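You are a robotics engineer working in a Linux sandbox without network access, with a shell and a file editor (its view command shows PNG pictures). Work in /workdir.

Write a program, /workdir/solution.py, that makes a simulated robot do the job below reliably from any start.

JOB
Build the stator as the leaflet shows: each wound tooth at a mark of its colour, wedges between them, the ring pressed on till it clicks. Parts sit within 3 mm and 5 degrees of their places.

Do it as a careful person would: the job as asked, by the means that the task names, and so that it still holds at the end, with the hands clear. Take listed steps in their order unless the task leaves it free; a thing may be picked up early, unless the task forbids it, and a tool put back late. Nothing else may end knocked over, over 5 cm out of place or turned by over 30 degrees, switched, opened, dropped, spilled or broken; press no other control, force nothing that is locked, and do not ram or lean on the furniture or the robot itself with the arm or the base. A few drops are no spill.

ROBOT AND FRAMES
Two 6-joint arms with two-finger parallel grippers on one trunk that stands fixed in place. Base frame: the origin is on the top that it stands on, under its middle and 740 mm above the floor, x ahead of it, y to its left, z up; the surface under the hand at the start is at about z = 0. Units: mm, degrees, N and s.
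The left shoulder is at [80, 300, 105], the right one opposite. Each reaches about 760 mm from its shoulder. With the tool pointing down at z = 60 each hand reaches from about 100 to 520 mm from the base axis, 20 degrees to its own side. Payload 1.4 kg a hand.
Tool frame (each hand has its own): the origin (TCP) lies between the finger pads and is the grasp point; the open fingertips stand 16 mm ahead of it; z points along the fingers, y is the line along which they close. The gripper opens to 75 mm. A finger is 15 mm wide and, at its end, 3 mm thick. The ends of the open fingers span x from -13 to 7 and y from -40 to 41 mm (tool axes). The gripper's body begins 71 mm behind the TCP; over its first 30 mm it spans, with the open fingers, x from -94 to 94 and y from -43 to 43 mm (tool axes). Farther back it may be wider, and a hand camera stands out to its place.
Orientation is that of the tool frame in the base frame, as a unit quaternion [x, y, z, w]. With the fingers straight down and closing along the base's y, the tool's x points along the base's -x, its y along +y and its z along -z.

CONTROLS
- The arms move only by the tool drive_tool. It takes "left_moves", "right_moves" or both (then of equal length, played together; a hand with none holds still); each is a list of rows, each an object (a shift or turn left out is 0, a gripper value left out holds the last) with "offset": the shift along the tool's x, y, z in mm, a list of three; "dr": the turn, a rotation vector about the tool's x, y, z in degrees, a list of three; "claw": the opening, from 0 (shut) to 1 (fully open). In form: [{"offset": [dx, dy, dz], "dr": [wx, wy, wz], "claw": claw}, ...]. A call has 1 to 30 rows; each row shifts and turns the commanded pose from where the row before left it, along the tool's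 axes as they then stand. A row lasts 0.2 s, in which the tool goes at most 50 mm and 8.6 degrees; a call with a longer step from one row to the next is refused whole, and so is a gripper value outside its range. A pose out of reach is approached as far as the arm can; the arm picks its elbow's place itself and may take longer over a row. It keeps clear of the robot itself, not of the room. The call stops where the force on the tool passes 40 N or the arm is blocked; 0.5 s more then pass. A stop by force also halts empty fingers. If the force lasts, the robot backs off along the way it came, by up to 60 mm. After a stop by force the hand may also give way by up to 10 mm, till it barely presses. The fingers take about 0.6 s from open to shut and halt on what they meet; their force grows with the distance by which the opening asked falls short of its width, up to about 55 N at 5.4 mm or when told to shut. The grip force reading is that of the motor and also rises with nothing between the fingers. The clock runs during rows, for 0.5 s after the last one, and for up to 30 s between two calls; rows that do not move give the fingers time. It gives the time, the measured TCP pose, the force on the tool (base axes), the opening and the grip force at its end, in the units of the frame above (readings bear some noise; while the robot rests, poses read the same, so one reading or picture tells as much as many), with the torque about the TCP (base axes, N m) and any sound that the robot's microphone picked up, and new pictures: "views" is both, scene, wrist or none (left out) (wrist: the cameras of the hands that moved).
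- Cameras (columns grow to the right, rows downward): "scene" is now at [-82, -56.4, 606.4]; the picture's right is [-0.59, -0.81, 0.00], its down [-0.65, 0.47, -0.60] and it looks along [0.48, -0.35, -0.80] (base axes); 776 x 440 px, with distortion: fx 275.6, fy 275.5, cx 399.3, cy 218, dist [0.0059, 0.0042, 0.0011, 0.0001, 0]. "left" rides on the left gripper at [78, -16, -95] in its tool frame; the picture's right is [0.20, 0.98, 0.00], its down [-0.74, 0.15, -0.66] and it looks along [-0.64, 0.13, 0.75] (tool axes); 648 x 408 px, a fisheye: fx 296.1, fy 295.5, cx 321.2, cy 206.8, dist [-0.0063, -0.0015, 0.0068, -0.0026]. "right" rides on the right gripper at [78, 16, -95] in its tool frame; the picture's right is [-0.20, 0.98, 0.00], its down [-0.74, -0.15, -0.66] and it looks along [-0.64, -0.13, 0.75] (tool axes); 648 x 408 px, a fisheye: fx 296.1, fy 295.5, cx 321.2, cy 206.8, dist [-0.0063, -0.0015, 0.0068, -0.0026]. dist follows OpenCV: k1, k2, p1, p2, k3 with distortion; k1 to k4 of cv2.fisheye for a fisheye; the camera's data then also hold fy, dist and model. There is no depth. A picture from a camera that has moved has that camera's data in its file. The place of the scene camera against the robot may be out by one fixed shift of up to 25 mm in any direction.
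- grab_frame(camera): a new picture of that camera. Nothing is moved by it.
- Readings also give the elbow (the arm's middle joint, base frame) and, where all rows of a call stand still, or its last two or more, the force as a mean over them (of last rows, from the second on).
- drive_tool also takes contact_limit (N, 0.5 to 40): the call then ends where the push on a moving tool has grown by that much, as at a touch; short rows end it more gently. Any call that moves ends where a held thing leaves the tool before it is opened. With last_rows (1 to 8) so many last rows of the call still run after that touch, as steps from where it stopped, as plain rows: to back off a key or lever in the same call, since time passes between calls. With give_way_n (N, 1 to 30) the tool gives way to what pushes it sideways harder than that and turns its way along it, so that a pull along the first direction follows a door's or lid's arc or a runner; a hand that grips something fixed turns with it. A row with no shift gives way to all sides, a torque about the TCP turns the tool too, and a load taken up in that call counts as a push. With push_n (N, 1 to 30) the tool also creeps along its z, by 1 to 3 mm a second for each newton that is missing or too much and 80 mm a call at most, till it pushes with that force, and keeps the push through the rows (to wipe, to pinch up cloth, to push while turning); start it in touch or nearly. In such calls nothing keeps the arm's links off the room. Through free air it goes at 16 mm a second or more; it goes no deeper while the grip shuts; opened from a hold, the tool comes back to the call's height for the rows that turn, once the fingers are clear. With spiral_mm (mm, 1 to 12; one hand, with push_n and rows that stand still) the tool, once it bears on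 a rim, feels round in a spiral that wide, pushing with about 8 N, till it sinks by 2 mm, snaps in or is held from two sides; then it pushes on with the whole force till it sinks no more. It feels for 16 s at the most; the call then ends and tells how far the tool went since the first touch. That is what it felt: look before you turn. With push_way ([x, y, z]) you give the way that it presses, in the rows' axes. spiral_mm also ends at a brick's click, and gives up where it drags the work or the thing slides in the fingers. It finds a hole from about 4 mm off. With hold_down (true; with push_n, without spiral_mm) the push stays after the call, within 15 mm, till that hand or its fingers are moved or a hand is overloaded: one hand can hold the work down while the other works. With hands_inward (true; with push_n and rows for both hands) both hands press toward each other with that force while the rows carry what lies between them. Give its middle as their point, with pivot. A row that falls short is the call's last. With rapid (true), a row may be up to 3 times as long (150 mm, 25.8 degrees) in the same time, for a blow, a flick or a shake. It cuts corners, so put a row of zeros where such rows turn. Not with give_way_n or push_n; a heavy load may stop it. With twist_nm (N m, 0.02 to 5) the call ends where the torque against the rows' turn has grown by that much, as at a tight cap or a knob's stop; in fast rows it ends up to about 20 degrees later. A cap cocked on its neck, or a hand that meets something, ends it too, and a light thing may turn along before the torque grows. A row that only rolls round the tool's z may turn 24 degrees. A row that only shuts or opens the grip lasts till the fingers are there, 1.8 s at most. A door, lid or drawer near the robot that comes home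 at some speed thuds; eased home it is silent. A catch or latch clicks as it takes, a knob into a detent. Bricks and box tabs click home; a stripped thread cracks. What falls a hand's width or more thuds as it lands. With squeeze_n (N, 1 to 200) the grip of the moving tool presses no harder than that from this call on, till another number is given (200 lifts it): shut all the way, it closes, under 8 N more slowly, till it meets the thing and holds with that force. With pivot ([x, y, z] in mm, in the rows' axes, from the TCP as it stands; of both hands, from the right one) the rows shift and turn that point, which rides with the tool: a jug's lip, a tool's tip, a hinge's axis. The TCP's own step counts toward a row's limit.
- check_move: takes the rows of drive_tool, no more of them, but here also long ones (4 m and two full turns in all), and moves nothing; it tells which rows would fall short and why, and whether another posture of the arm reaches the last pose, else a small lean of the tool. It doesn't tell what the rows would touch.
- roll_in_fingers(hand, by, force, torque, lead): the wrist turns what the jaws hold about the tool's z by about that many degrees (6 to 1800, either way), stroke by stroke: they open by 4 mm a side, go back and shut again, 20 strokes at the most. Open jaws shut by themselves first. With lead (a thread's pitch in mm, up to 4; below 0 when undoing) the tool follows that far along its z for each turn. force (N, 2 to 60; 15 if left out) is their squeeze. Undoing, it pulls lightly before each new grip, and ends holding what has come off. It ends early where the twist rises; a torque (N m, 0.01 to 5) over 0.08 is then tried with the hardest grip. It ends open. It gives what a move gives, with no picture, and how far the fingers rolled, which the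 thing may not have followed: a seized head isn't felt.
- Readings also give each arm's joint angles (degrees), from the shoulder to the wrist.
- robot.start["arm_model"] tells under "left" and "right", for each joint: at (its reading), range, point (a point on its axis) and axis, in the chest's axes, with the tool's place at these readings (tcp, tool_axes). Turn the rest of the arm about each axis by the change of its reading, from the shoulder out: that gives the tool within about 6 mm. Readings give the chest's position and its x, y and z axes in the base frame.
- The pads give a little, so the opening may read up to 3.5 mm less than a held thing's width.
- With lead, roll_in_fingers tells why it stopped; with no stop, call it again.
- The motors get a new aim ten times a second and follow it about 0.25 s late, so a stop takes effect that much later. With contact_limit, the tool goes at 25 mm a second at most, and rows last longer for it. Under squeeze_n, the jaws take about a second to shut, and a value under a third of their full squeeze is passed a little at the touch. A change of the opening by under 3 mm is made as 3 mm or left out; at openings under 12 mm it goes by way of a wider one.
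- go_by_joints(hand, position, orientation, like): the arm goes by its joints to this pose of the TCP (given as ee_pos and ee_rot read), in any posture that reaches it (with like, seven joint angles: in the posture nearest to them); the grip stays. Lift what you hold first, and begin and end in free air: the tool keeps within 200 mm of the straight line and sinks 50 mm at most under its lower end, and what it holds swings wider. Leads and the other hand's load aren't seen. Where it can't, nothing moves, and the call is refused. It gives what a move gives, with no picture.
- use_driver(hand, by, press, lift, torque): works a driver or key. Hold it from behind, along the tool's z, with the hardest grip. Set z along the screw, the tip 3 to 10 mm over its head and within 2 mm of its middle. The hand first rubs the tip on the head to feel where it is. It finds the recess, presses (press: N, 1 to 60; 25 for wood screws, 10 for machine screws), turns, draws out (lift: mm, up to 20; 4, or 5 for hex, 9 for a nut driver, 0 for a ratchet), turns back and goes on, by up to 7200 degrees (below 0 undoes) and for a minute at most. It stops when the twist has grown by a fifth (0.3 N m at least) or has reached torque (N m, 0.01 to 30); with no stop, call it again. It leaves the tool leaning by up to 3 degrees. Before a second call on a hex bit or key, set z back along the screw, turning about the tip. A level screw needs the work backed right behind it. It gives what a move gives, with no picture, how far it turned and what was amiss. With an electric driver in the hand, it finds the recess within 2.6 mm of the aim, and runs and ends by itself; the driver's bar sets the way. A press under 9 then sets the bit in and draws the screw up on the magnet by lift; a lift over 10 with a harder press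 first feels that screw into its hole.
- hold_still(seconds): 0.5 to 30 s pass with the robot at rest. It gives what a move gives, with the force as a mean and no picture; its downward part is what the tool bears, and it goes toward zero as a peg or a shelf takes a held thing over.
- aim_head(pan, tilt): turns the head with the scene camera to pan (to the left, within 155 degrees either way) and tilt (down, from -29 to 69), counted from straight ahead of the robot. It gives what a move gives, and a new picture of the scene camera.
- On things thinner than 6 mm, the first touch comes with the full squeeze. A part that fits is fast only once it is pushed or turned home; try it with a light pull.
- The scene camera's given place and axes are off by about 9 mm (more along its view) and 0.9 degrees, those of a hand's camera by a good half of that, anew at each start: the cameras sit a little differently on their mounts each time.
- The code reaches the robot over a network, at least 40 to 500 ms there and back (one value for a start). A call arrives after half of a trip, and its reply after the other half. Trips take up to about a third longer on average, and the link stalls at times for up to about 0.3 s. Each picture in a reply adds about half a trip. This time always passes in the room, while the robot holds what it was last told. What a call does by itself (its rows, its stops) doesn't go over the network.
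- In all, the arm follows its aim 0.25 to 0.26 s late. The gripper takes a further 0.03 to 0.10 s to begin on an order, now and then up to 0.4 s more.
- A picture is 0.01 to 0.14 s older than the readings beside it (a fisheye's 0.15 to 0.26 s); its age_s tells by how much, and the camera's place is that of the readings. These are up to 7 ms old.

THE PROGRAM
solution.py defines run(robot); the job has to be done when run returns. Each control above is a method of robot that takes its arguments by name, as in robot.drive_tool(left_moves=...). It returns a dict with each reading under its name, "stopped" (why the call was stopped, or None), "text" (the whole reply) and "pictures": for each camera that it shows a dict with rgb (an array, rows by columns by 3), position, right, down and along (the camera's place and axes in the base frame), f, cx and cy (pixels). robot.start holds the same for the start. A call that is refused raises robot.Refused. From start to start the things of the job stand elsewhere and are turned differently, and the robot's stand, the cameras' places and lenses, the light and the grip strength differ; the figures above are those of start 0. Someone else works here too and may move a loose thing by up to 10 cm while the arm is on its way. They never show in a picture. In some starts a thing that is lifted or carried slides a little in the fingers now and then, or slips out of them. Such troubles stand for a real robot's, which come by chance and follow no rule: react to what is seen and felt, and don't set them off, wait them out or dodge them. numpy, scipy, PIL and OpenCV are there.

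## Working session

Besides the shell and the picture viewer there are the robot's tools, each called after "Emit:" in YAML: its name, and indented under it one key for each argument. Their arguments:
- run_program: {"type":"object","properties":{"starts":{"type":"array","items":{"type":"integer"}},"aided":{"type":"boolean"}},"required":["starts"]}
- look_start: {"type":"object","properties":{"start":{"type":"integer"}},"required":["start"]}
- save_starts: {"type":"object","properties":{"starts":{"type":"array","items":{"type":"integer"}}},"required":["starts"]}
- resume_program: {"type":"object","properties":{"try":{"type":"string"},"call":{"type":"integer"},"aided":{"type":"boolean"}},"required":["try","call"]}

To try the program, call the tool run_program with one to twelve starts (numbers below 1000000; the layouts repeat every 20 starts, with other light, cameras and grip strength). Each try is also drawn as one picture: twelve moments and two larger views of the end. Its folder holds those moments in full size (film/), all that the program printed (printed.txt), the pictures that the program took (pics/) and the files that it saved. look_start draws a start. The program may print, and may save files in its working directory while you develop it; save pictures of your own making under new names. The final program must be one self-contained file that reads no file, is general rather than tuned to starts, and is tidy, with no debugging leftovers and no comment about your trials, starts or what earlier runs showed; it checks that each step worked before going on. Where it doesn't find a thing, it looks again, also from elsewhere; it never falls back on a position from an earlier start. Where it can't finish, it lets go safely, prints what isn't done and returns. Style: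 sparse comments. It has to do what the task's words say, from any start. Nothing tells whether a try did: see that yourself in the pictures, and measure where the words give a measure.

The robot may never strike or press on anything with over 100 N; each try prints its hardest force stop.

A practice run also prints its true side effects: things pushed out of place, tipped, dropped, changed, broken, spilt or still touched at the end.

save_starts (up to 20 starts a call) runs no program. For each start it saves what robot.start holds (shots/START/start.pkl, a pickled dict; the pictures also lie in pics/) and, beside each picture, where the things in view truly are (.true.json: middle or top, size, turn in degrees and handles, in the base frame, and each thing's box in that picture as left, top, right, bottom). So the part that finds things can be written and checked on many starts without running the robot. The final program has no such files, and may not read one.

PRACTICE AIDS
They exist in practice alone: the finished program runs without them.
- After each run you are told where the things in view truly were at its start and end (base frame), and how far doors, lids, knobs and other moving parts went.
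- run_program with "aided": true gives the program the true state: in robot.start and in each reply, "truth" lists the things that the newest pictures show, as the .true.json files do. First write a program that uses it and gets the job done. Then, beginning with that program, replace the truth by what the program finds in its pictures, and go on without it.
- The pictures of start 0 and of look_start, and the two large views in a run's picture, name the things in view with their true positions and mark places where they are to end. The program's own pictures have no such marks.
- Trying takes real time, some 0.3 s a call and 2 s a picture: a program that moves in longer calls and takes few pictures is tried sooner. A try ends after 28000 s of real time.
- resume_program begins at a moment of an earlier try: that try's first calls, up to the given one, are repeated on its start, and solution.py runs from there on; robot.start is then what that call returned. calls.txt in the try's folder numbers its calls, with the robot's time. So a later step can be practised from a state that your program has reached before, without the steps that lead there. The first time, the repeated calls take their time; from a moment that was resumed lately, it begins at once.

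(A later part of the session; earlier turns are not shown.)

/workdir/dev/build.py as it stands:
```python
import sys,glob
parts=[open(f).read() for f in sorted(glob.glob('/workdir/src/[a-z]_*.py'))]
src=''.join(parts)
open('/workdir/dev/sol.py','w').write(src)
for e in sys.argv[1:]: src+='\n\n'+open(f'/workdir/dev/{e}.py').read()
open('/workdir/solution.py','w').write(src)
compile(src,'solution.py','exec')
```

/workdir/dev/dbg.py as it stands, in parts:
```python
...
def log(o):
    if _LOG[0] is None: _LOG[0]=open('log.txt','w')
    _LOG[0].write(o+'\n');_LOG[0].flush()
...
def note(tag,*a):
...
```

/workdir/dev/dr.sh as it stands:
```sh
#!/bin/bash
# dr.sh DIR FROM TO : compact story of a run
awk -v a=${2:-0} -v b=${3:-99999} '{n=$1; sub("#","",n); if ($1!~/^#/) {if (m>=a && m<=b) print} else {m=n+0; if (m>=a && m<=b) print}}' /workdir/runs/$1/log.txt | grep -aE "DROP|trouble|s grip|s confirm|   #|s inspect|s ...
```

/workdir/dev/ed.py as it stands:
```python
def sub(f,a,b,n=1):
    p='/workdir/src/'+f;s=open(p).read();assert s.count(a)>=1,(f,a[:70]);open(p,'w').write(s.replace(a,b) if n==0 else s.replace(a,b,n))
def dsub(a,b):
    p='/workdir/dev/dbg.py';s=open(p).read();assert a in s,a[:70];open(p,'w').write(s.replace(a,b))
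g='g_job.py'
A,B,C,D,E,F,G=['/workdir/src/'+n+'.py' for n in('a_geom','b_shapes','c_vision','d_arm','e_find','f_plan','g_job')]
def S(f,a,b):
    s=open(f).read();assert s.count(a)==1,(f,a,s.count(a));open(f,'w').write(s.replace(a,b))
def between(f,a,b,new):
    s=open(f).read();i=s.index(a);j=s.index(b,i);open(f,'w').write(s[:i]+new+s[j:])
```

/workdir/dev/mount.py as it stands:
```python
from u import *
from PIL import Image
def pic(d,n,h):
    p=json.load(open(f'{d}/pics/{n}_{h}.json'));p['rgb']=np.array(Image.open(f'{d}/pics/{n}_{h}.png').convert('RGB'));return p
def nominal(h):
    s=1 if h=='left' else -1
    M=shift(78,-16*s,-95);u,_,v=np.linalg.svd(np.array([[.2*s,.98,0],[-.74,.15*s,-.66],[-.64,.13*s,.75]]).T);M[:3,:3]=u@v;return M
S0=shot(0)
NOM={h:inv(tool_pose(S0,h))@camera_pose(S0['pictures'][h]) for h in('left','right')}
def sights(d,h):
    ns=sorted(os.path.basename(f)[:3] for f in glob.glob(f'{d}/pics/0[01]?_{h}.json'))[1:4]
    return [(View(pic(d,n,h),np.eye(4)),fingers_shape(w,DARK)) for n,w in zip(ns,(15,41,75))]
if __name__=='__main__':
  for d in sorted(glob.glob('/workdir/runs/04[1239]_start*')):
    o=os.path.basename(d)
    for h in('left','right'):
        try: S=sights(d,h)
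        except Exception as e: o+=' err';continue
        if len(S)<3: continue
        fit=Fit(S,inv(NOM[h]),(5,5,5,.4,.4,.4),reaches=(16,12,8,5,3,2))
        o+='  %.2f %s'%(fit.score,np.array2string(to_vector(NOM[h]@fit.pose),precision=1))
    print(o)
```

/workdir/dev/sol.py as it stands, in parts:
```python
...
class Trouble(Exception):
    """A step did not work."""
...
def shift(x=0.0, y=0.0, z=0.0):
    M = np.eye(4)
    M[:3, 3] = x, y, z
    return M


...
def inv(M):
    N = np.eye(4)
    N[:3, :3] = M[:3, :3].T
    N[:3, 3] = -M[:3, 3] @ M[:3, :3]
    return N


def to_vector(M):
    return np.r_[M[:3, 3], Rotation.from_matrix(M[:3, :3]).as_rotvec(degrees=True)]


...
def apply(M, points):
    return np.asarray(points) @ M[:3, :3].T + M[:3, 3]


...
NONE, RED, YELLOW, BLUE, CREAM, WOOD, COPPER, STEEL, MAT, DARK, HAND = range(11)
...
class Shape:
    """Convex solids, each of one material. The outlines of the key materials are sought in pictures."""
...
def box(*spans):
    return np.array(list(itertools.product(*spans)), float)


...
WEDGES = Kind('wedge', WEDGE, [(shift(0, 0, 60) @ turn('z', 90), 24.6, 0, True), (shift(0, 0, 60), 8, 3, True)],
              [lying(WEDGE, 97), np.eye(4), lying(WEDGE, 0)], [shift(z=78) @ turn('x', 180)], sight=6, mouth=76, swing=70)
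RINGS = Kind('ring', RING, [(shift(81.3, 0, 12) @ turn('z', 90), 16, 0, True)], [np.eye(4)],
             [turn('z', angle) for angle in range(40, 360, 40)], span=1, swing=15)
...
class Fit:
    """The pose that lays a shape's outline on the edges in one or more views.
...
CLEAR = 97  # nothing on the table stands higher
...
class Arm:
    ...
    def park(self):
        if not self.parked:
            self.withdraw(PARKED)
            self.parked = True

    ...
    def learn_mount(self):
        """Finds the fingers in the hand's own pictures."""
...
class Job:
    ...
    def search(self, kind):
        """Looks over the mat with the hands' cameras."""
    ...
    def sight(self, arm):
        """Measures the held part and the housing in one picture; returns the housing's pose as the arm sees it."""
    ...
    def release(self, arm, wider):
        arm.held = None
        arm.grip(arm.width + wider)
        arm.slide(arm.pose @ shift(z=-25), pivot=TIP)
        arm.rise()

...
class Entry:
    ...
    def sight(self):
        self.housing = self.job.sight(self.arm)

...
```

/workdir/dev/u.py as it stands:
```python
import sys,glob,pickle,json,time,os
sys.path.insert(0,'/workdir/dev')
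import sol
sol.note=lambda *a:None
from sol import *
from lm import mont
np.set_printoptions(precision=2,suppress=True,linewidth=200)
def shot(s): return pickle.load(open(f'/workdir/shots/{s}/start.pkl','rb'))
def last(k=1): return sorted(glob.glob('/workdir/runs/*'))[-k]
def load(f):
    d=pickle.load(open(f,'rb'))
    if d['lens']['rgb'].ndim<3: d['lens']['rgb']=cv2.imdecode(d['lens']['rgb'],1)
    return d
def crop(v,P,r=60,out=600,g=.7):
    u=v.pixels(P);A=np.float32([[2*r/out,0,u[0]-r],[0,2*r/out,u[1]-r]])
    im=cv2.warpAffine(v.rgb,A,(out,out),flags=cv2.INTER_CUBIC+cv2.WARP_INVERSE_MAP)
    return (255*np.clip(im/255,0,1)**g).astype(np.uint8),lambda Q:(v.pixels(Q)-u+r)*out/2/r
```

View /workdir/a.png

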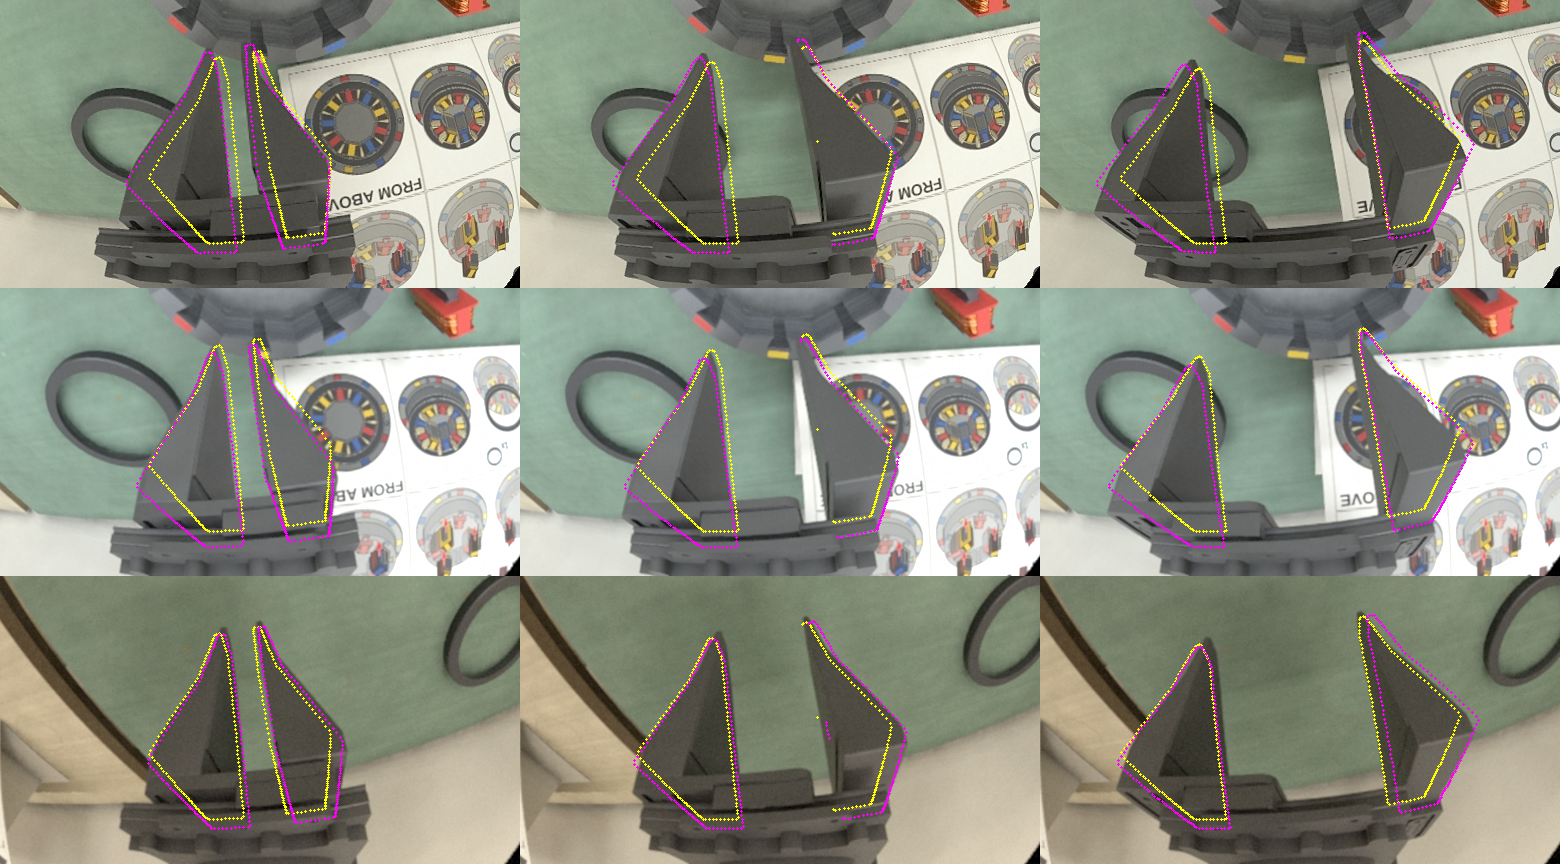

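```bash
cd /workdir/dev; export OMP_NUM_THREADS=1; cat > t.py <<'EOF'
from mount import *
import mount
def fingers2(opening, material=HAND):
    levels = [((-8.5, 3.6), (-0.07, 2.8), 16), ((-31.8, 3.5), (0.7, 7.7), -10.8), ((-63.1, 3.7), (3.07, 21.7), -45), ((-63.1, 3.7), (3.07, 21.7), -55)]
    solids = []
    for side in (-1, 1):
        cuts = [box(xs, [side * (opening / 2 + y) for y in ys], [z]) for xs, ys, z in levels]
        solids += [(np.vstack(pair), each) for *pair, each in zip(cuts, cuts[1:], (material, material, HAND))]
    return Shape(solids, (material,))
R=[]
for d in sorted(glob.glob('/workdir/runs/04[1239]_start*')):
    o=os.path.basename(d)
    for h in('left','right'):
        S=sights(d,h)
        if len(S)<3: continue
        old=Fit(S,inv(NOM[h]),(5,5,5,.4,.4,.4),reaches=(16,12,8,5,3,2))
        S=[(v,fingers2(w,DARK)) for (v,_),w in zip(S,(15,41,75))]
        fit=Fit(S,inv(NOM[h]),(5,5,5,.4,.4,.4),reaches=(16,12,8,5,3,2))
        o+='  %.2f>%.2f %s d %s'%(old.score,fit.score,np.array2string(to_vector(NOM[h]@fit.pose),precision=1),np.array2string(to_vector(inv(old.pose)@fit.pose)[:3],precision=1))
    print(o)
EOF
python t.py
```

```text
041_start81  0.50>0.78 [  9.2 -11.8  -9.2  -0.   -0.3  -0.1] d [-0.  0.  0.]  0.49>0.76 [-0.4  5.9  0.4  0.2  0.2 -0. ] d [-0.  0.  0.]
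041_start82  0.48>0.78 [-8.3  0.4  6.3  0.4 -0.3 -0.8] d [-0.  0.  0.]  0.48>0.77 [ 5.2  1.3 -2.9  0.3  0.4  0.2] d [-0.  0.  0.]
041_start83  0.46>0.78 [ 8.   1.8 -8.1  0.   0.4  0.1] d [-0. -0.  0.]  0.39>0.61 [ 1.6  7.  -0.7  0.7 -0.4 -0.4] d [-0. -0.  0.]
041_start85  0.44>0.74 [-5.7  5.2  7.5 -0.3  0.3 -0. ] d [-0. -0. -0.]  0.41>0.69 [ 0.9 -2.2 -3.7  0.2 -0.3  0.5] d [-0.  0.  0.]
041_start87  0.49>0.82 [-3.9  2.9 -1.9 -0.2 -0.1 -0.2] d [-0. -0.  0.]  0.50>0.82 [ 2.9  0.9 -5.5  0.3  0.  -0.1] d [-0. -0.  0.]
041_start89  0.48>0.76 [-0.2 -3.5 -1.9  0.3  0.3  0.1] d [-0.  0.  0.]  0.47>0.79 [ 1.7 -0.8  6.7  0.6 -0.  -0. ] d [-0. -0.  0.]
041_start93  0.53>0.90 [ 4.1  3.2  2.8 -0.1 -0.1 -0.6] d [-0.  -0.   0.1]  0.48>0.77 [ 6.5  3.3 -2.7 -0.2 -0.2 -0.3] d [-0.  0.  0.]
041_start94  0.42>0.69 [ 7.9 -0.   1.2  0.1  0.5  0.3] d [-0.  0.  0.]  0.38>0.60 [ 3.2  1.7  7.6 -0.1  0.5  0.2] d [-0.1 -0.   0.5]
042_start82  0.48>0.78 [-8.3  0.4  6.3  0.4 -0.3 -0.8] d [-0.  0.  0.]  0.48>0.77 [ 5.2  1.3 -2.9  0.3  0.4  0.2] d [-0.  0.  0.]
042_start86  0.58>0.91 [ 3.6 -3.  -6.3  0.2  0.7 -0.4] d [-0.  0.  0.]  0.47>0.74 [ 8.6  6.  -8.  -0.4  0.1 -0.1] d [-0. -0. -0.]
042_start88  0.50>0.78 [-2.1 -0.   4.7 -0.2  0.2  0. ] d [-0.   0.   0.1]  0.17>0.78 [-4.   0.9 10.6 -0.1 -0.  -0. ] d [-7.4 -2.  16.6]
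042_start92  0.55>0.92 [ 4.1  1.  -1.1 -0.2  0.1  0.6] d [-0. -0.  0.]  0.47>0.77 [ 7.3 -0.   1.6  0.7  0.1 -0.3] d [-0.  -0.   0.1]
042_start94  0.43>0.69 [ 7.9 -0.   1.2  0.1  0.5  0.3] d [-0.  0.  0.]  0.38>0.60 [ 3.2  1.7  7.6 -0.1  0.5  0.2] d [-0.1 -0.   0.4]
042_start95  0.54>0.91 [ 5.   2.5 -8.3 -0.3 -0.3  0.3] d [-0.   0.   0.1]  0.17>0.82 [-3.6 -5.2  7.2  0.6  0.2  0.5] d [-7.4 -2.9 15.3]
042_start96  0.55>0.87 [ 2.4 -6.2  7.5  0.4  0.3 -0.2] d [-0.  0.  0.]  0.46>0.77 [-1.6  0.5  6.2 -0.1  0.1 -0.3] d [-0.  0.  0.]
042_start97  0.52>0.88 [ 0.8  3.3  0.4 -0.1  0.1  0.2] d [-0.  -0.   0.1]  0.48>0.78 [2.4 0.9 2.6 0.3 0.  0. ] d [-0.   0.   0.1]
042_start98  0.52>0.88 [-3.8  6.  -4.4 -0.3 -0.1 -0.2] d [-0.  0.  0.]  0.43>0.72 [ 3.8 -3.1 -6.7  0.5 -0.1  0.6] d [-0.  0.  0.]
042_start99  0.51>0.85 [-4.4  1.5  3.8 -0.5  0.2  0.1] d [-0.  -0.   0.1]  0.44>0.74 [-2.5 -0.9 -1.1 -0.1 -0.2  0.4] d [-0.  -0.   0.1]
043_start101  0.47>0.78 [1.9 0.2 1.8 0.3 0.4 0.2] d [-0. -0.  0.]  0.47>0.78 [ 1.9  1.6 -2.9 -0.1  0.1 -0.3] d [-0.  0.  0.]
043_start104  0.54>0.85 [ 7.  -0.5  2.  -0.3  0.1 -0.1] d [-0. -0.  0.]  0.48>0.76 [10.6  3.9 -5.6  0.5  0.4 -0. ] d [-0.  0.  0.]
043_start105  0.40>0.66 [ 6.2 -0.6 -4.7 -0.1  0.1  0.2] d [-0.  0.  0.]  0.37>0.61 [ 9.8 -0.6 -8.4  0.3  0.1  0.1] d [-0.  -0.   0.1]
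043_start106  0.56>0.88 [-0.7 -6.1  9.1  0.2  0.3  0.2] d [-0.  0.  0.]  0.41>0.69 [ 5.  -1.7 -1.1 -0.  -0.1 -0. ] d [-0.  0.  0.]
043_start113  0.52>0.87 [ 0.8  3.8  1.6 -0.3  0.1 -0.3] d [-0.   0.   0.1]  0.41>0.64 [ 0.1  2.6  5.1  0.5 -0.2 -0.3] d [-0.   0.   0.1]
043_start114  0.41>0.70 [  8.7   4.  -15.3   0.1   0.1  -0.3] d [-0.  0.  0.]  0.46>0.73 [-3.   4.9 -2.3  0.5  0.2 -0.2] d [ 0. -0. -0.]
043_start115  0.50>0.82 [-2.9 -0.5  1.  -0.1  0.   0.1] d [-0. -0.  0.]  0.47>0.73 [7.6 0.9 3.1 0.7 0.  0.4] d [-0.  0. -0.]
043_start117  0.56>0.89 [ 1.1 -2.5 -3.9 -0.6  0.   0.4] d [-0. -0.  0.]  0.47>0.78 [ 8.1 -2.8 -4.4  0.2 -0.2  0.2] d [-0.  -0.   0.1]
043_start118  0.52>0.80 [-1.3 -0.7 -4.4 -0.5  0.1 -0.1] d [-0. -0. -0.]  0.41>0.66 [-0.   3.7  0.5 -0.4 -0.1 -0.2] d [-0.  0. -0.]
043_start119  0.45>0.74 [ 6.1 -2.4 -5.1  0.6 -0.   0.4] d [-0.   0.   0.1]  0.47>0.75 [  3.3  -0.6 -11.8   0.3  -0.3   0.3] d [-0.  -0.   0.1]
049_start140  0.47>0.75 [ 4.3 -0.9 -1.9 -0.1  0.1  0. ] d [ 0. -0. -0.]  0.19>0.62 [ 1.  -5.2  7.9 -0.3  0.  -0.3] d [-8.2 -3.6 16.2]
049_start141  0.44>0.69 [-2.5 -0.4  4.2 -0.1  0.4 -0.1] d [-0. -0.  0.]  0.51>0.84 [  1.3   0.1 -14.2  -0.1  -0.1   0.6] d [-0. -0.  0.]
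049_start142  0.48>0.80 [ 0.1  2.7  4.3 -0.  -0.2 -0.4] d [-0.  -0.   0.1]  0.44>0.74 [ 14.2  -3.4 -10.2   0.3   0.8   0.4] d [-0.  0. -0.]
049_start143  0.55>0.90 [ 1.9 -1.2 -3.8 -0.  -0.3  0. ] d [-0. -0.  0.]  0.18>0.67 [-4.6 -3.6  6.1  0.6  0.1  0.4] d [-8.1 -2.6 15.7]
049_start145  0.49>0.77 [ 1.3 -4.1  3.6 -0.2 -0.2  0.2] d [-0.  0.  0.]  0.37>0.58 [ 6.8  3.4 -6.8  0.4  0.   0.1] d [-0. -0.  0.]
049_start147  0.53>0.90 [ 1.4  1.1  0.5 -0.   0.2  0.3] d [-0. -0.  0.]  0.50>0.85 [ 6.4 -3.6 -8.4  0.6  0.1  0. ] d [-0. -0.  0.]
049_start149  0.48>0.74 [ 4.1 -0.9 -2.5 -0.1  0.1 -0.5] d [-0. -0.  0.]  0.46>0.75 [ 9.3  0.2  2.4  0.4  0.2 -0.5] d [-0.  -0.   0.1]
049_start150  0.53>0.81 [-0.2 -2.5 -0.7  0.1  0.3  0.1] d [-0. -0.  0.]  0.38>0.59 [-4.2  5.2 -1.8  0.1 -0.2  0.1] d [-0. -0.  0.]
049_start151  0.54>0.88 [ 9.3  1.3 -9.  -0.2 -0.2  0.2] d [-0. -0.  0.]  0.47>0.74 [ 5.2  5.7 -4.2 -0.1  0.  -0.2] d [-0. -0.  0.]
049_start154  0.46>0.75 [ 2.3  0.5  0.5 -0.3  0.4 -0.1] d [-0.   0.   0.1]  0.47>0.80 [-0.5 -2.6  6.6 -0.2  0.7  0.2] d [-0.  -0.   0.1]
049_start158  0.49>0.77 [ 3.9 -1.7  1.9 -0.5  0.  -0.1] d [-0. -0. -0.]  0.46>0.77 [  2.3  -3.9 -10.5   0.1  -0.3   0.1] d [ 0.   0.  -0.1]
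049_start159  0.57>0.89 [-1.5 -4.4 -1.7 -0.1  0.5  0.1] d [-0.   0.   0.1]  0.47>0.77 [-7.3 -0.3 -2.3  0.4 -0.2  0.2] d [-0. -0. -0.]
```

```bash
cd /workdir/dev; export OMP_NUM_THREADS=1; cp -r ../src /tmp/src_049; cat > e.py <<'EOF'
from ed import *
S(B,"""    levels = [((-8.5, 3.6), (-0.07, 2.8), 16), ((-31.8, 3.5), (0.7, 7.7), -10.8), ((-63.1, 3.7), (3.07, 21.7), -45)]
""","""    \"\"\"The roots stay of the material HAND, whose edges are never sought.\"\"\"
    levels = [((-8.5, 3.6), (-0.07, 2.8), 16), ((-31.8, 3.5), (0.7, 7.7), -10.8),
              ((-63.1, 3.7), (3.07, 21.7), -45), ((-63.1, 3.7), (3.07, 21.7), -55)]
""")
S(B,"""        solids += [(np.vstack(pair), material) for pair in zip(cuts, cuts[1:])]""","""        solids += [(np.vstack(pair), each) for *pair, each in zip(cuts, cuts[1:], (material, material, HAND))]""")
S(D,"""        fit = Fit(sights, inv(self.mount), (5, 5, 5, 0.4, 0.4, 0.4), reaches=(16, 12, 8, 5, 3, 2))
        if fit.score > 0.3:
            self.mount = inv(fit.pose)
        return fit.score > 0.3
""","""        guesses = [inv(self.mount) @ shift(*d) for d in ((0, 0, 0), (7, 0, -7), (-7, 0, 7), (0, 7, 0), (0, -7, 0))]
        fit = max((Fit(sights, guess, (5, 5, 5, 0.4, 0.4, 0.4), reaches=(16, 12, 8, 5, 3, 2)) for guess in guesses),
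                  key=lambda each: each.score)
        note('mount', fit.score, to_vector(self.mount @ fit.pose))
        if fit.score > 0.4:
            self.mount = inv(fit.pose)
        return fit.score > 0.4
""")
S(G,"""            arm.learn_mount()
            arm.park()
""","""            learnt = arm.learn_mount()
            arm.park()
            if not (learnt or arm.learn_mount()):
                raise Trouble(f'the {arm.hand} hand does not see its fingers')
""")
EOF
python e.py; cd ..; bash dev/dr.sh 049_start143 0 1700 | tail -32
```

```text
   #20 right (row 7: joint 4 at its end (1 is at the shoulder); short by 4 mm and 8 degrees)
#33 s1 plan red [216 -0] right w38 cost 0 roll 24 tilt 0 -> seat -120
#35 s2 inspect 0.57 [234 11 35] yaw -7 tilt 1 up [-0 -0] moved 21
#36 s2 plan red [234 11] right w38 cost 0 roll 22 tilt 1 -> seat -120
#38 s3 inspect 0.57 [239 11 38] yaw -8 tilt 1 up [0 0] moved 6
#39 s3 plan red [239 11] right w38 cost 0 roll 22 tilt 1 -> seat -120
#43 s3 grip w 38 off [0 0 0]
#60 s6 confirm [-0 0 -1 0 0 -0]
#60 s6 plan red [409 -134] right w38 cost 0 roll -93 tilt 1 -> seat 120
#62 s7 inspect 0.61 [413 -140 37] yaw -169 tilt 1 up [-0 0] moved 8
#62 s7 plan red [413 -140] right w38 cost 0 roll -96 tilt 1 -> seat 120
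#65 s7 grip w 38 off [-1 1 -0]
#79 s10 confirm [1 -4 42 -0 0 2] TRUE r nan z 42 dyaw 3 tilt 0
#81 s11 confirm [-0 -1 -1 0 0 2]
#357 s11 plan red [103 -202] left w42 cost 17 roll 104 tilt 20 -> table
#359 s12 inspect 0.61 [104 -190 35] yaw 152 tilt 0 up [0 -0] moved 13
#386 s12 plan red [104 -190] left w42 cost 37 roll 100 tilt 30 -> table
#388 s13 inspect 0.66 [101 -189 32] yaw 152 tilt 0 up [0 0] moved 3
#949 s13 plan red [101 -189] right w38 cost 15 roll 4 tilt 31 -> seat 0
#951 s14 inspect 0.62 [107 -198 31] yaw 153 tilt 0 up [-0 0] moved 11
#1499 s14 plan red [107 -198] right w42 cost 30 roll -42 tilt 15 -> table
#1501 s15 inspect 0.64 [115 -201 31] yaw 153 tilt 0 up [-0 -0] moved 8
#1561 s15 plan red [115 -201] right w42 cost 36 roll -40 tilt 15 -> table
#1564 s15 grip w 29 off [0 1 2]
#1566 s16 trouble the red was not gripped @[111 -200 45]
```

```bash
cd /workdir; grep -aH "end filled" runs/04[1239]_start*/log.txt | sed -E 's/runs\///; s/\/log.txt:#/ /; s/ s[0-9]+ [0-9]+s end filled//; s/clicked//' | cut -c1-200
```

```text
041_start81 616 [3, 3, 3, 9, 1]  True t 733  tooth min [-0.6 -0.6 0.0 -0.8 0.0] max [0.5 0.4 0.0 4.2 0.0] wedge min [-4.0 -0.3 0.0 -0.8 0.0] max [1.4 1.1 0.0 2.2 0.0]
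041_start82 593 [3, 3, 3, 9, 1]  False t 856  tooth min [-1.0 -0.3 0.0 0.1 0.0] max [0.1 0.3 0.0 1.1 0.0] wedge min [-1.0 -0.5 0.0 -0.9 0.0] max [1.5 0.5 0.0 1.1 0.0]
041_start83 583 [3, 3, 3, 9, 1]  True t 836  tooth min [-1.0 -0.6 0.0 -0.7 0.0] max [0.2 0.7 0.0 2.3 0.0] wedge min [-0.8 -0.6 0.0 0.3 0.0] max [1.4 0.8 0.0 1.3 0.0]
041_start85 553 [3, 3, 3, 9, 1]  True t 716  tooth min [-1.0 -0.5 0.0 -2.1 0.0] max [0.5 0.5 0.0 0.9 0.0] wedge min [-2.1 -0.5 0.0 -1.1 0.0] max [2.2 0.6 0.0 -0.1 0.0]
041_start87 586 [3, 3, 3, 9, 1]  True t 810  tooth min [-1.2 -0.5 0.0 -0.0 0.0] max [0.4 0.8 0.0 1.0 0.0] wedge min [-2.4 -0.4 0.0 -0.0 0.0] max [1.4 0.1 0.0 1.0 0.0]
041_start89 687 [3, 3, 3, 9, 1]  True t 1031  tooth min [-0.8 -0.5 0.0 -1.1 0.0] max [0.2 0.7 0.0 0.9 0.0] wedge min [-1.2 -1.2 0.0 -1.1 0.0] max [1.4 0.3 0.0 0.9 0.0]
041_start93 680 [3, 3, 3, 9, 1]  True t 967  tooth min [-0.7 -1.0 0.0 -1.1 0.0] max [0.1 0.7 0.0 0.9 0.0] wedge min [-1.3 -0.5 0.0 -1.1 0.0] max [1.1 0.5 0.0 0.9 0.0]
041_start94 555 [2, 0, 0, 0, 0]  False t 1404 teeth in 3
042_start82 544 [3, 3, 3, 9, 1]  True t 757  tooth min [-0.9 -0.8 0.0 -0.9 0.0] max [0.1 0.7 0.0 1.1 0.0] wedge min [-1.0 -0.5 0.0 -0.9 0.0] max [1.8 0.2 0.0 1.1 0.0]
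042_start86 683 [3, 3, 3, 9, 1]  True t 867  tooth min [-1.2 -0.6 0.0 0.2 0.0] max [0.4 0.4 0.0 1.2 0.0] wedge min [-1.2 -0.9 0.0 0.2 0.0] max [0.5 1.0 0.0 2.2 0.0]
042_start88 554 [3, 3, 3, 9, 1]  True t 732  tooth min [-1.3 -0.5 0.0 0.2 0.0] max [0.7 0.6 0.0 1.2 0.0] wedge min [-1.8 -0.1 0.0 0.2 0.0] max [0.4 0.5 0.0 3.2 0.0]
042_start92 512 [3, 3, 3, 9, 1]  True t 766  tooth min [-1.0 -0.8 0.0 -2.2 0.0] max [0.2 0.4 0.0 -0.2 0.0] wedge min [-2.0 -0.5 0.0 -1.2 0.0] max [2.0 0.7 0.0 0.8 0.0]
042_start94 821 [3, 3, 3, 9, 0]  False t 1453  tooth min [-1.0 -0.5 0.0 -0.8 0.0] max [0.5 0.5 0.0 1.2 0.0] wedge min [-1.0 -1.4 0.0 -0.8 0.0] max [1.8 0.3 0.0 1.2 0.0]
042_start95 763 [3, 3, 3, 9, 1]  True t 989  tooth min [-0.4 -0.7 0.0 -3.1 0.0] max [0.4 1.0 0.0 0.9 1.0] wedge min [-1.0 -0.5 0.0 -3.1 0.0] max [1.7 0.6 1.0 -0.1 8.0]
042_start96 715 [3, 3, 3, 9, 1]  True t 847  tooth min [-1.2 -1.0 0.0 -0.9 0.0] max [0.2 1.0 0.0 1.1 0.0] wedge min [-0.9 -0.4 0.0 0.1 0.0] max [1.5 0.5 0.0 1.1 0.0]
042_start97 1095 [3, 3, 3, 9, 1]  True t 1732  tooth min [-0.9 -0.8 0.0 -4.3 0.0] max [0.4 0.8 0.0 2.7 0.0] wedge min [0.3 -1.3 0.0 -2.3 0.0] max [2.3 0.6 0.0 1.7 0.0]
042_start98 505 [3, 3, 3, 9, 1]  True t 700  tooth min [-0.7 -0.9 0.0 -2.0 0.0] max [0.6 0.7 0.0 -0.0 0.0] wedge min [-1.3 -0.2 0.0 -1.0 0.0] max [2.1 0.7 0.0 -0.0 0.0]
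042_start99 598 [3, 3, 3, 9, 1]  True t 1012  tooth min [-1.3 -0.7 0.0 -0.8 0.0] max [0.3 0.3 0.0 1.2 0.0] wedge min [-1.8 -0.7 0.0 -0.8 0.0] max [2.3 0.3 0.0 1.2 0.0]
043_start101 606 [3, 3, 3, 9, 1]  True t 723  tooth min [-1.0 -0.8 0.0 -0.9 0.0] max [0.1 0.5 0.0 1.1 0.0] wedge min [-1.2 -0.6 0.0 -0.9 0.0] max [1.8 1.1 0.0 0.1 0.0]
043_start104 467 [3, 2, 0, 0, 0]  False t 770 teeth in 5
043_start105 578 [3, 3, 3, 9, 1]  True t 744  tooth min [-0.5 -0.8 0.0 -0.9 0.0] max [0.5 0.7 0.0 1.1 180.0] wedge min [-1.5 -0.1 0.0 -0.9 0.0] max [1.7 0.6 0.0 1.1 0.0]
043_start106 564 [3, 3, 3, 9, 1]  True t 683  tooth min [-0.7 -1.1 0.0 -2.1 0.0] max [0.3 0.9 0.0 -0.1 0.0] wedge min [-1.8 -0.4 0.0 -2.1 0.0] max [1.8 0.7 0.0 -0.1 0.0]
043_start113 549 [3, 3, 3, 9, 1]  True t 716  tooth min [-1.0 -0.7 0.0 -0.7 0.0] max [0.2 0.5 0.0 1.3 0.0] wedge min [-0.3 -0.6 0.0 -1.7 0.0] max [1.6 1.3 0.0 1.3 0.0]
043_start114 561 [3, 3, 3, 9, 1]  True t 816  tooth min [-0.9 -0.9 0.0 -0.9 0.0] max [0.3 0.5 0.0 1.1 0.0] wedge min [-1.1 -0.7 0.0 -0.9 0.0] max [2.0 0.7 0.0 1.1 1.0]
043_start115 535 [3, 3, 3, 9, 1]  True t 693  tooth min [-1.2 -1.0 0.0 -1.0 0.0] max [0.2 0.9 0.0 1.0 0.0] wedge min [-1.1 -0.1 0.0 -1.0 0.0] max [1.1 0.7 0.0 0.0 0.0]
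043_start117 606 [3, 3, 3, 9, 1]  True t 777  tooth min [-1.0 -0.5 0.0 -1.1 0.0] max [0.2 0.7 0.0 1.9 0.0] wedge min [-1.1 -0.9 0.0 -1.1 0.0] max [1.5 0.4 0.0 1.9 0.0]
043_start118 552 [3, 3, 2, 0, 0]  False t 1028 teeth in 8
043_start119 97 [2, 0, 0, 0, 0]  False t 123 teeth in 2
049_start140 1805 [3, 3, 3, 5, 0]  False t 2169 teeth in 7
049_start141 713 [3, 3, 3, 9, 1]  True t 954  tooth min [-1.2 -0.9 0.0 -1.0 0.0] max [0.4 0.8 0.0 3.0 0.0] wedge min [-0.5 -1.2 0.0 -1.0 0.0] max [1.4 0.8 0.0 1.0 0.0]
049_start142 520 [3, 3, 3, 9, 1]  True t 673  tooth min [-0.8 -0.4 0.0 -1.0 0.0] max [0.1 0.4 0.0 1.0 0.0] wedge min [-1.5 -0.6 0.0 -1.0 0.0] max [1.5 0.3 1.0 1.0 1.0]
049_start143 5773 [2, 0, 0, 0, 0]  False t 1400 teeth in 2
049_start145 507 [3, 3, 3, 9, 1]  True t 664  tooth min [-0.9 -1.0 0.0 -1.0 0.0] max [0.5 0.9 0.0 1.0 0.0] wedge min [-0.9 -1.1 0.0 -0.0 0.0] max [2.1 0.9 0.0 -0.0 0.0]
049_start147 618 [3, 3, 3, 9, 1]  True t 659  tooth min [-0.9 -0.5 0.0 -0.9 0.0] max [0.2 0.4 0.0 0.1 0.0] wedge min [-1.0 -0.6 0.0 -1.9 0.0] max [2.0 1.1 0.0 1.1 0.0]
049_start149 1000 [3, 3, 3, 9, 1]  True t 803  tooth min [-1.0 -0.6 0.0 -1.7 0.0] max [0.3 0.5 0.0 1.3 0.0] wedge min [-1.1 -0.3 0.0 -0.7 0.0] max [2.4 1.2 0.0 0.3 0.0]
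049_start150 493 [3, 3, 3, 9, 1]  True t 700  tooth min [-0.7 -0.5 0.0 -1.0 0.0] max [0.6 0.4 0.0 1.0 0.0] wedge min [-1.4 -0.6 0.0 -0.0 0.0] max [2.5 0.2 0.0 1.0 0.0]
049_start151 802 [3, 3, 3, 9, 1]  True t 915  tooth min [-1.1 -1.1 0.0 -1.1 0.0] max [0.1 0.9 0.0 0.9 0.0] wedge min [-0.9 -0.6 0.0 -1.1 0.0] max [1.4 0.9 0.0 -0.1 0.0]
049_start154 537 [3, 3, 3, 9, 1]  True t 711  tooth min [-1.1 -0.7 0.0 -4.1 0.0] max [0.1 0.7 0.0 0.9 0.0] wedge min [-1.3 -0.5 0.0 -2.1 0.0] max [1.9 1.0 0.0 0.9 0.0]
049_start158 622 [3, 3, 3, 9, 1]  True t 944  tooth min [-0.6 -0.6 0.0 -1.2 0.0] max [0.2 0.9 0.0 -0.2 0.0] wedge min [-1.4 -0.3 0.0 -1.2 0.0] max [0.9 0.8 0.0 -0.2 0.0]
049_start159 670 [3, 3, 3, 9, 1]  True t 1080  tooth min [-1.1 -0.5 0.0 -2.1 0.0] max [0.4 0.8 0.0 0.9 0.0] wedge min [-0.9 -0.6 0.0 -1.1 0.0] max [2.2 0.1 0.0 0.9 0.0]
```

View /workdir/start0/pics/000_scene.png

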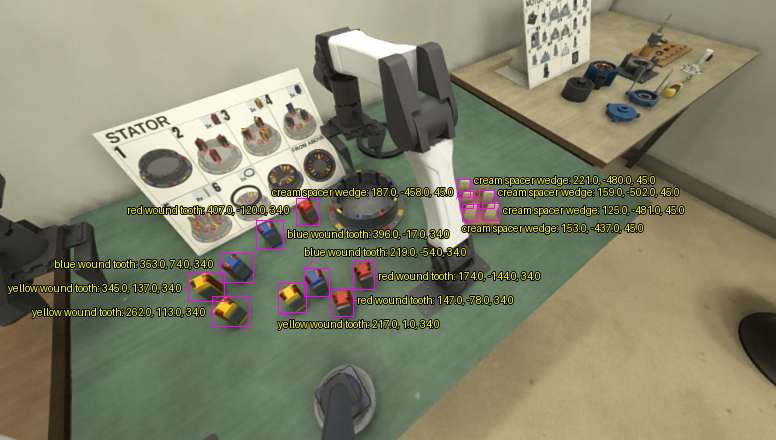

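```bash
cd /workdir; ls runs/049_start150 | grep -vE "^(s[0-9]|v[0-9]|state_)"; python - <<'EOF'
import glob,re,numpy as np
D=[]
for f in glob.glob('/workdir/runs/04[239]_start*/log.txt'):
    if any(k in f for k in('140','143','88','95')): continue
    for l in open(f,errors='ignore'):
        m=re.search(r'confirm .* at \[(\S+) (\S+) (\S+) .*TRUE r (\S+) z 47',l)
        if m and m[4]!='nan' and abs(float(m[3]))<1: D.append((float(m[1]),float(m[4])))
D=np.array(D);print(len(D),np.polyfit(D[:,0],D[:,1],1),(D[:,1]-D[:,0]).mean(),(D[:,1]-D[:,0]).std())
print(np.histogram(D[:,0],np.arange(-5,5.1,1))[0]);a=D[np.abs(D[:,0])<1.7,1];print(np.histogram(a,np.arange(-3,3.6,.5))[0])
EOF
```

```text
calls.txt
film
film.png
log.txt
pics
printed.txt
solution.py
262 [1.03579401 0.22523691] 0.216793893129771 0.4041110632154084
[ 0  6 19 54 62 64 45 12  0  0]
[ 0  0  3 23 31 30 28 34 17 24  7  0  0]
```

```bash
cd /workdir/dev; export OMP_NUM_THREADS=1; cat > e.py <<'EOF'
from ed import *
S(G,"shift(57.4, 0, 8)","shift(57.2, 0, 8)")
S(G,"abs(outward) < 1.7:","abs(outward) < 1.4:")
S(G,"""        for _ in range(6):
            entry.sight()
            if {WEDGES""","""        for entry.aside in (0, 0, 1.2, -1.2, 0, 2.2, -2.2):
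            entry.sight()
            if {WEDGES""")
S(G,"""        self.release(arm, 6 if seat.kind is RINGS else 9)
        seat.filled = True
""","""        self.release(arm, 6 if seat.kind is RINGS else 9)
        seat.filled, entry.aside = True, 0
""")
S(G,"""        self.top, self.bottom = CLEAR - 4 + self.kind.nose[2], apply(seat.pose, self.kind.nose)[2]
""","""        self.top, self.bottom = CLEAR - 4 + self.kind.nose[2], apply(seat.pose, self.kind.nose)[2]
        self.aside = 0
""")
S(G,"shift(outward, 0, height - self.bottom)","shift(outward, self.aside, height - self.bottom)")
EOF
python e.py; cd ..; python dev/build.py dbg
```

```text
(no output)
```

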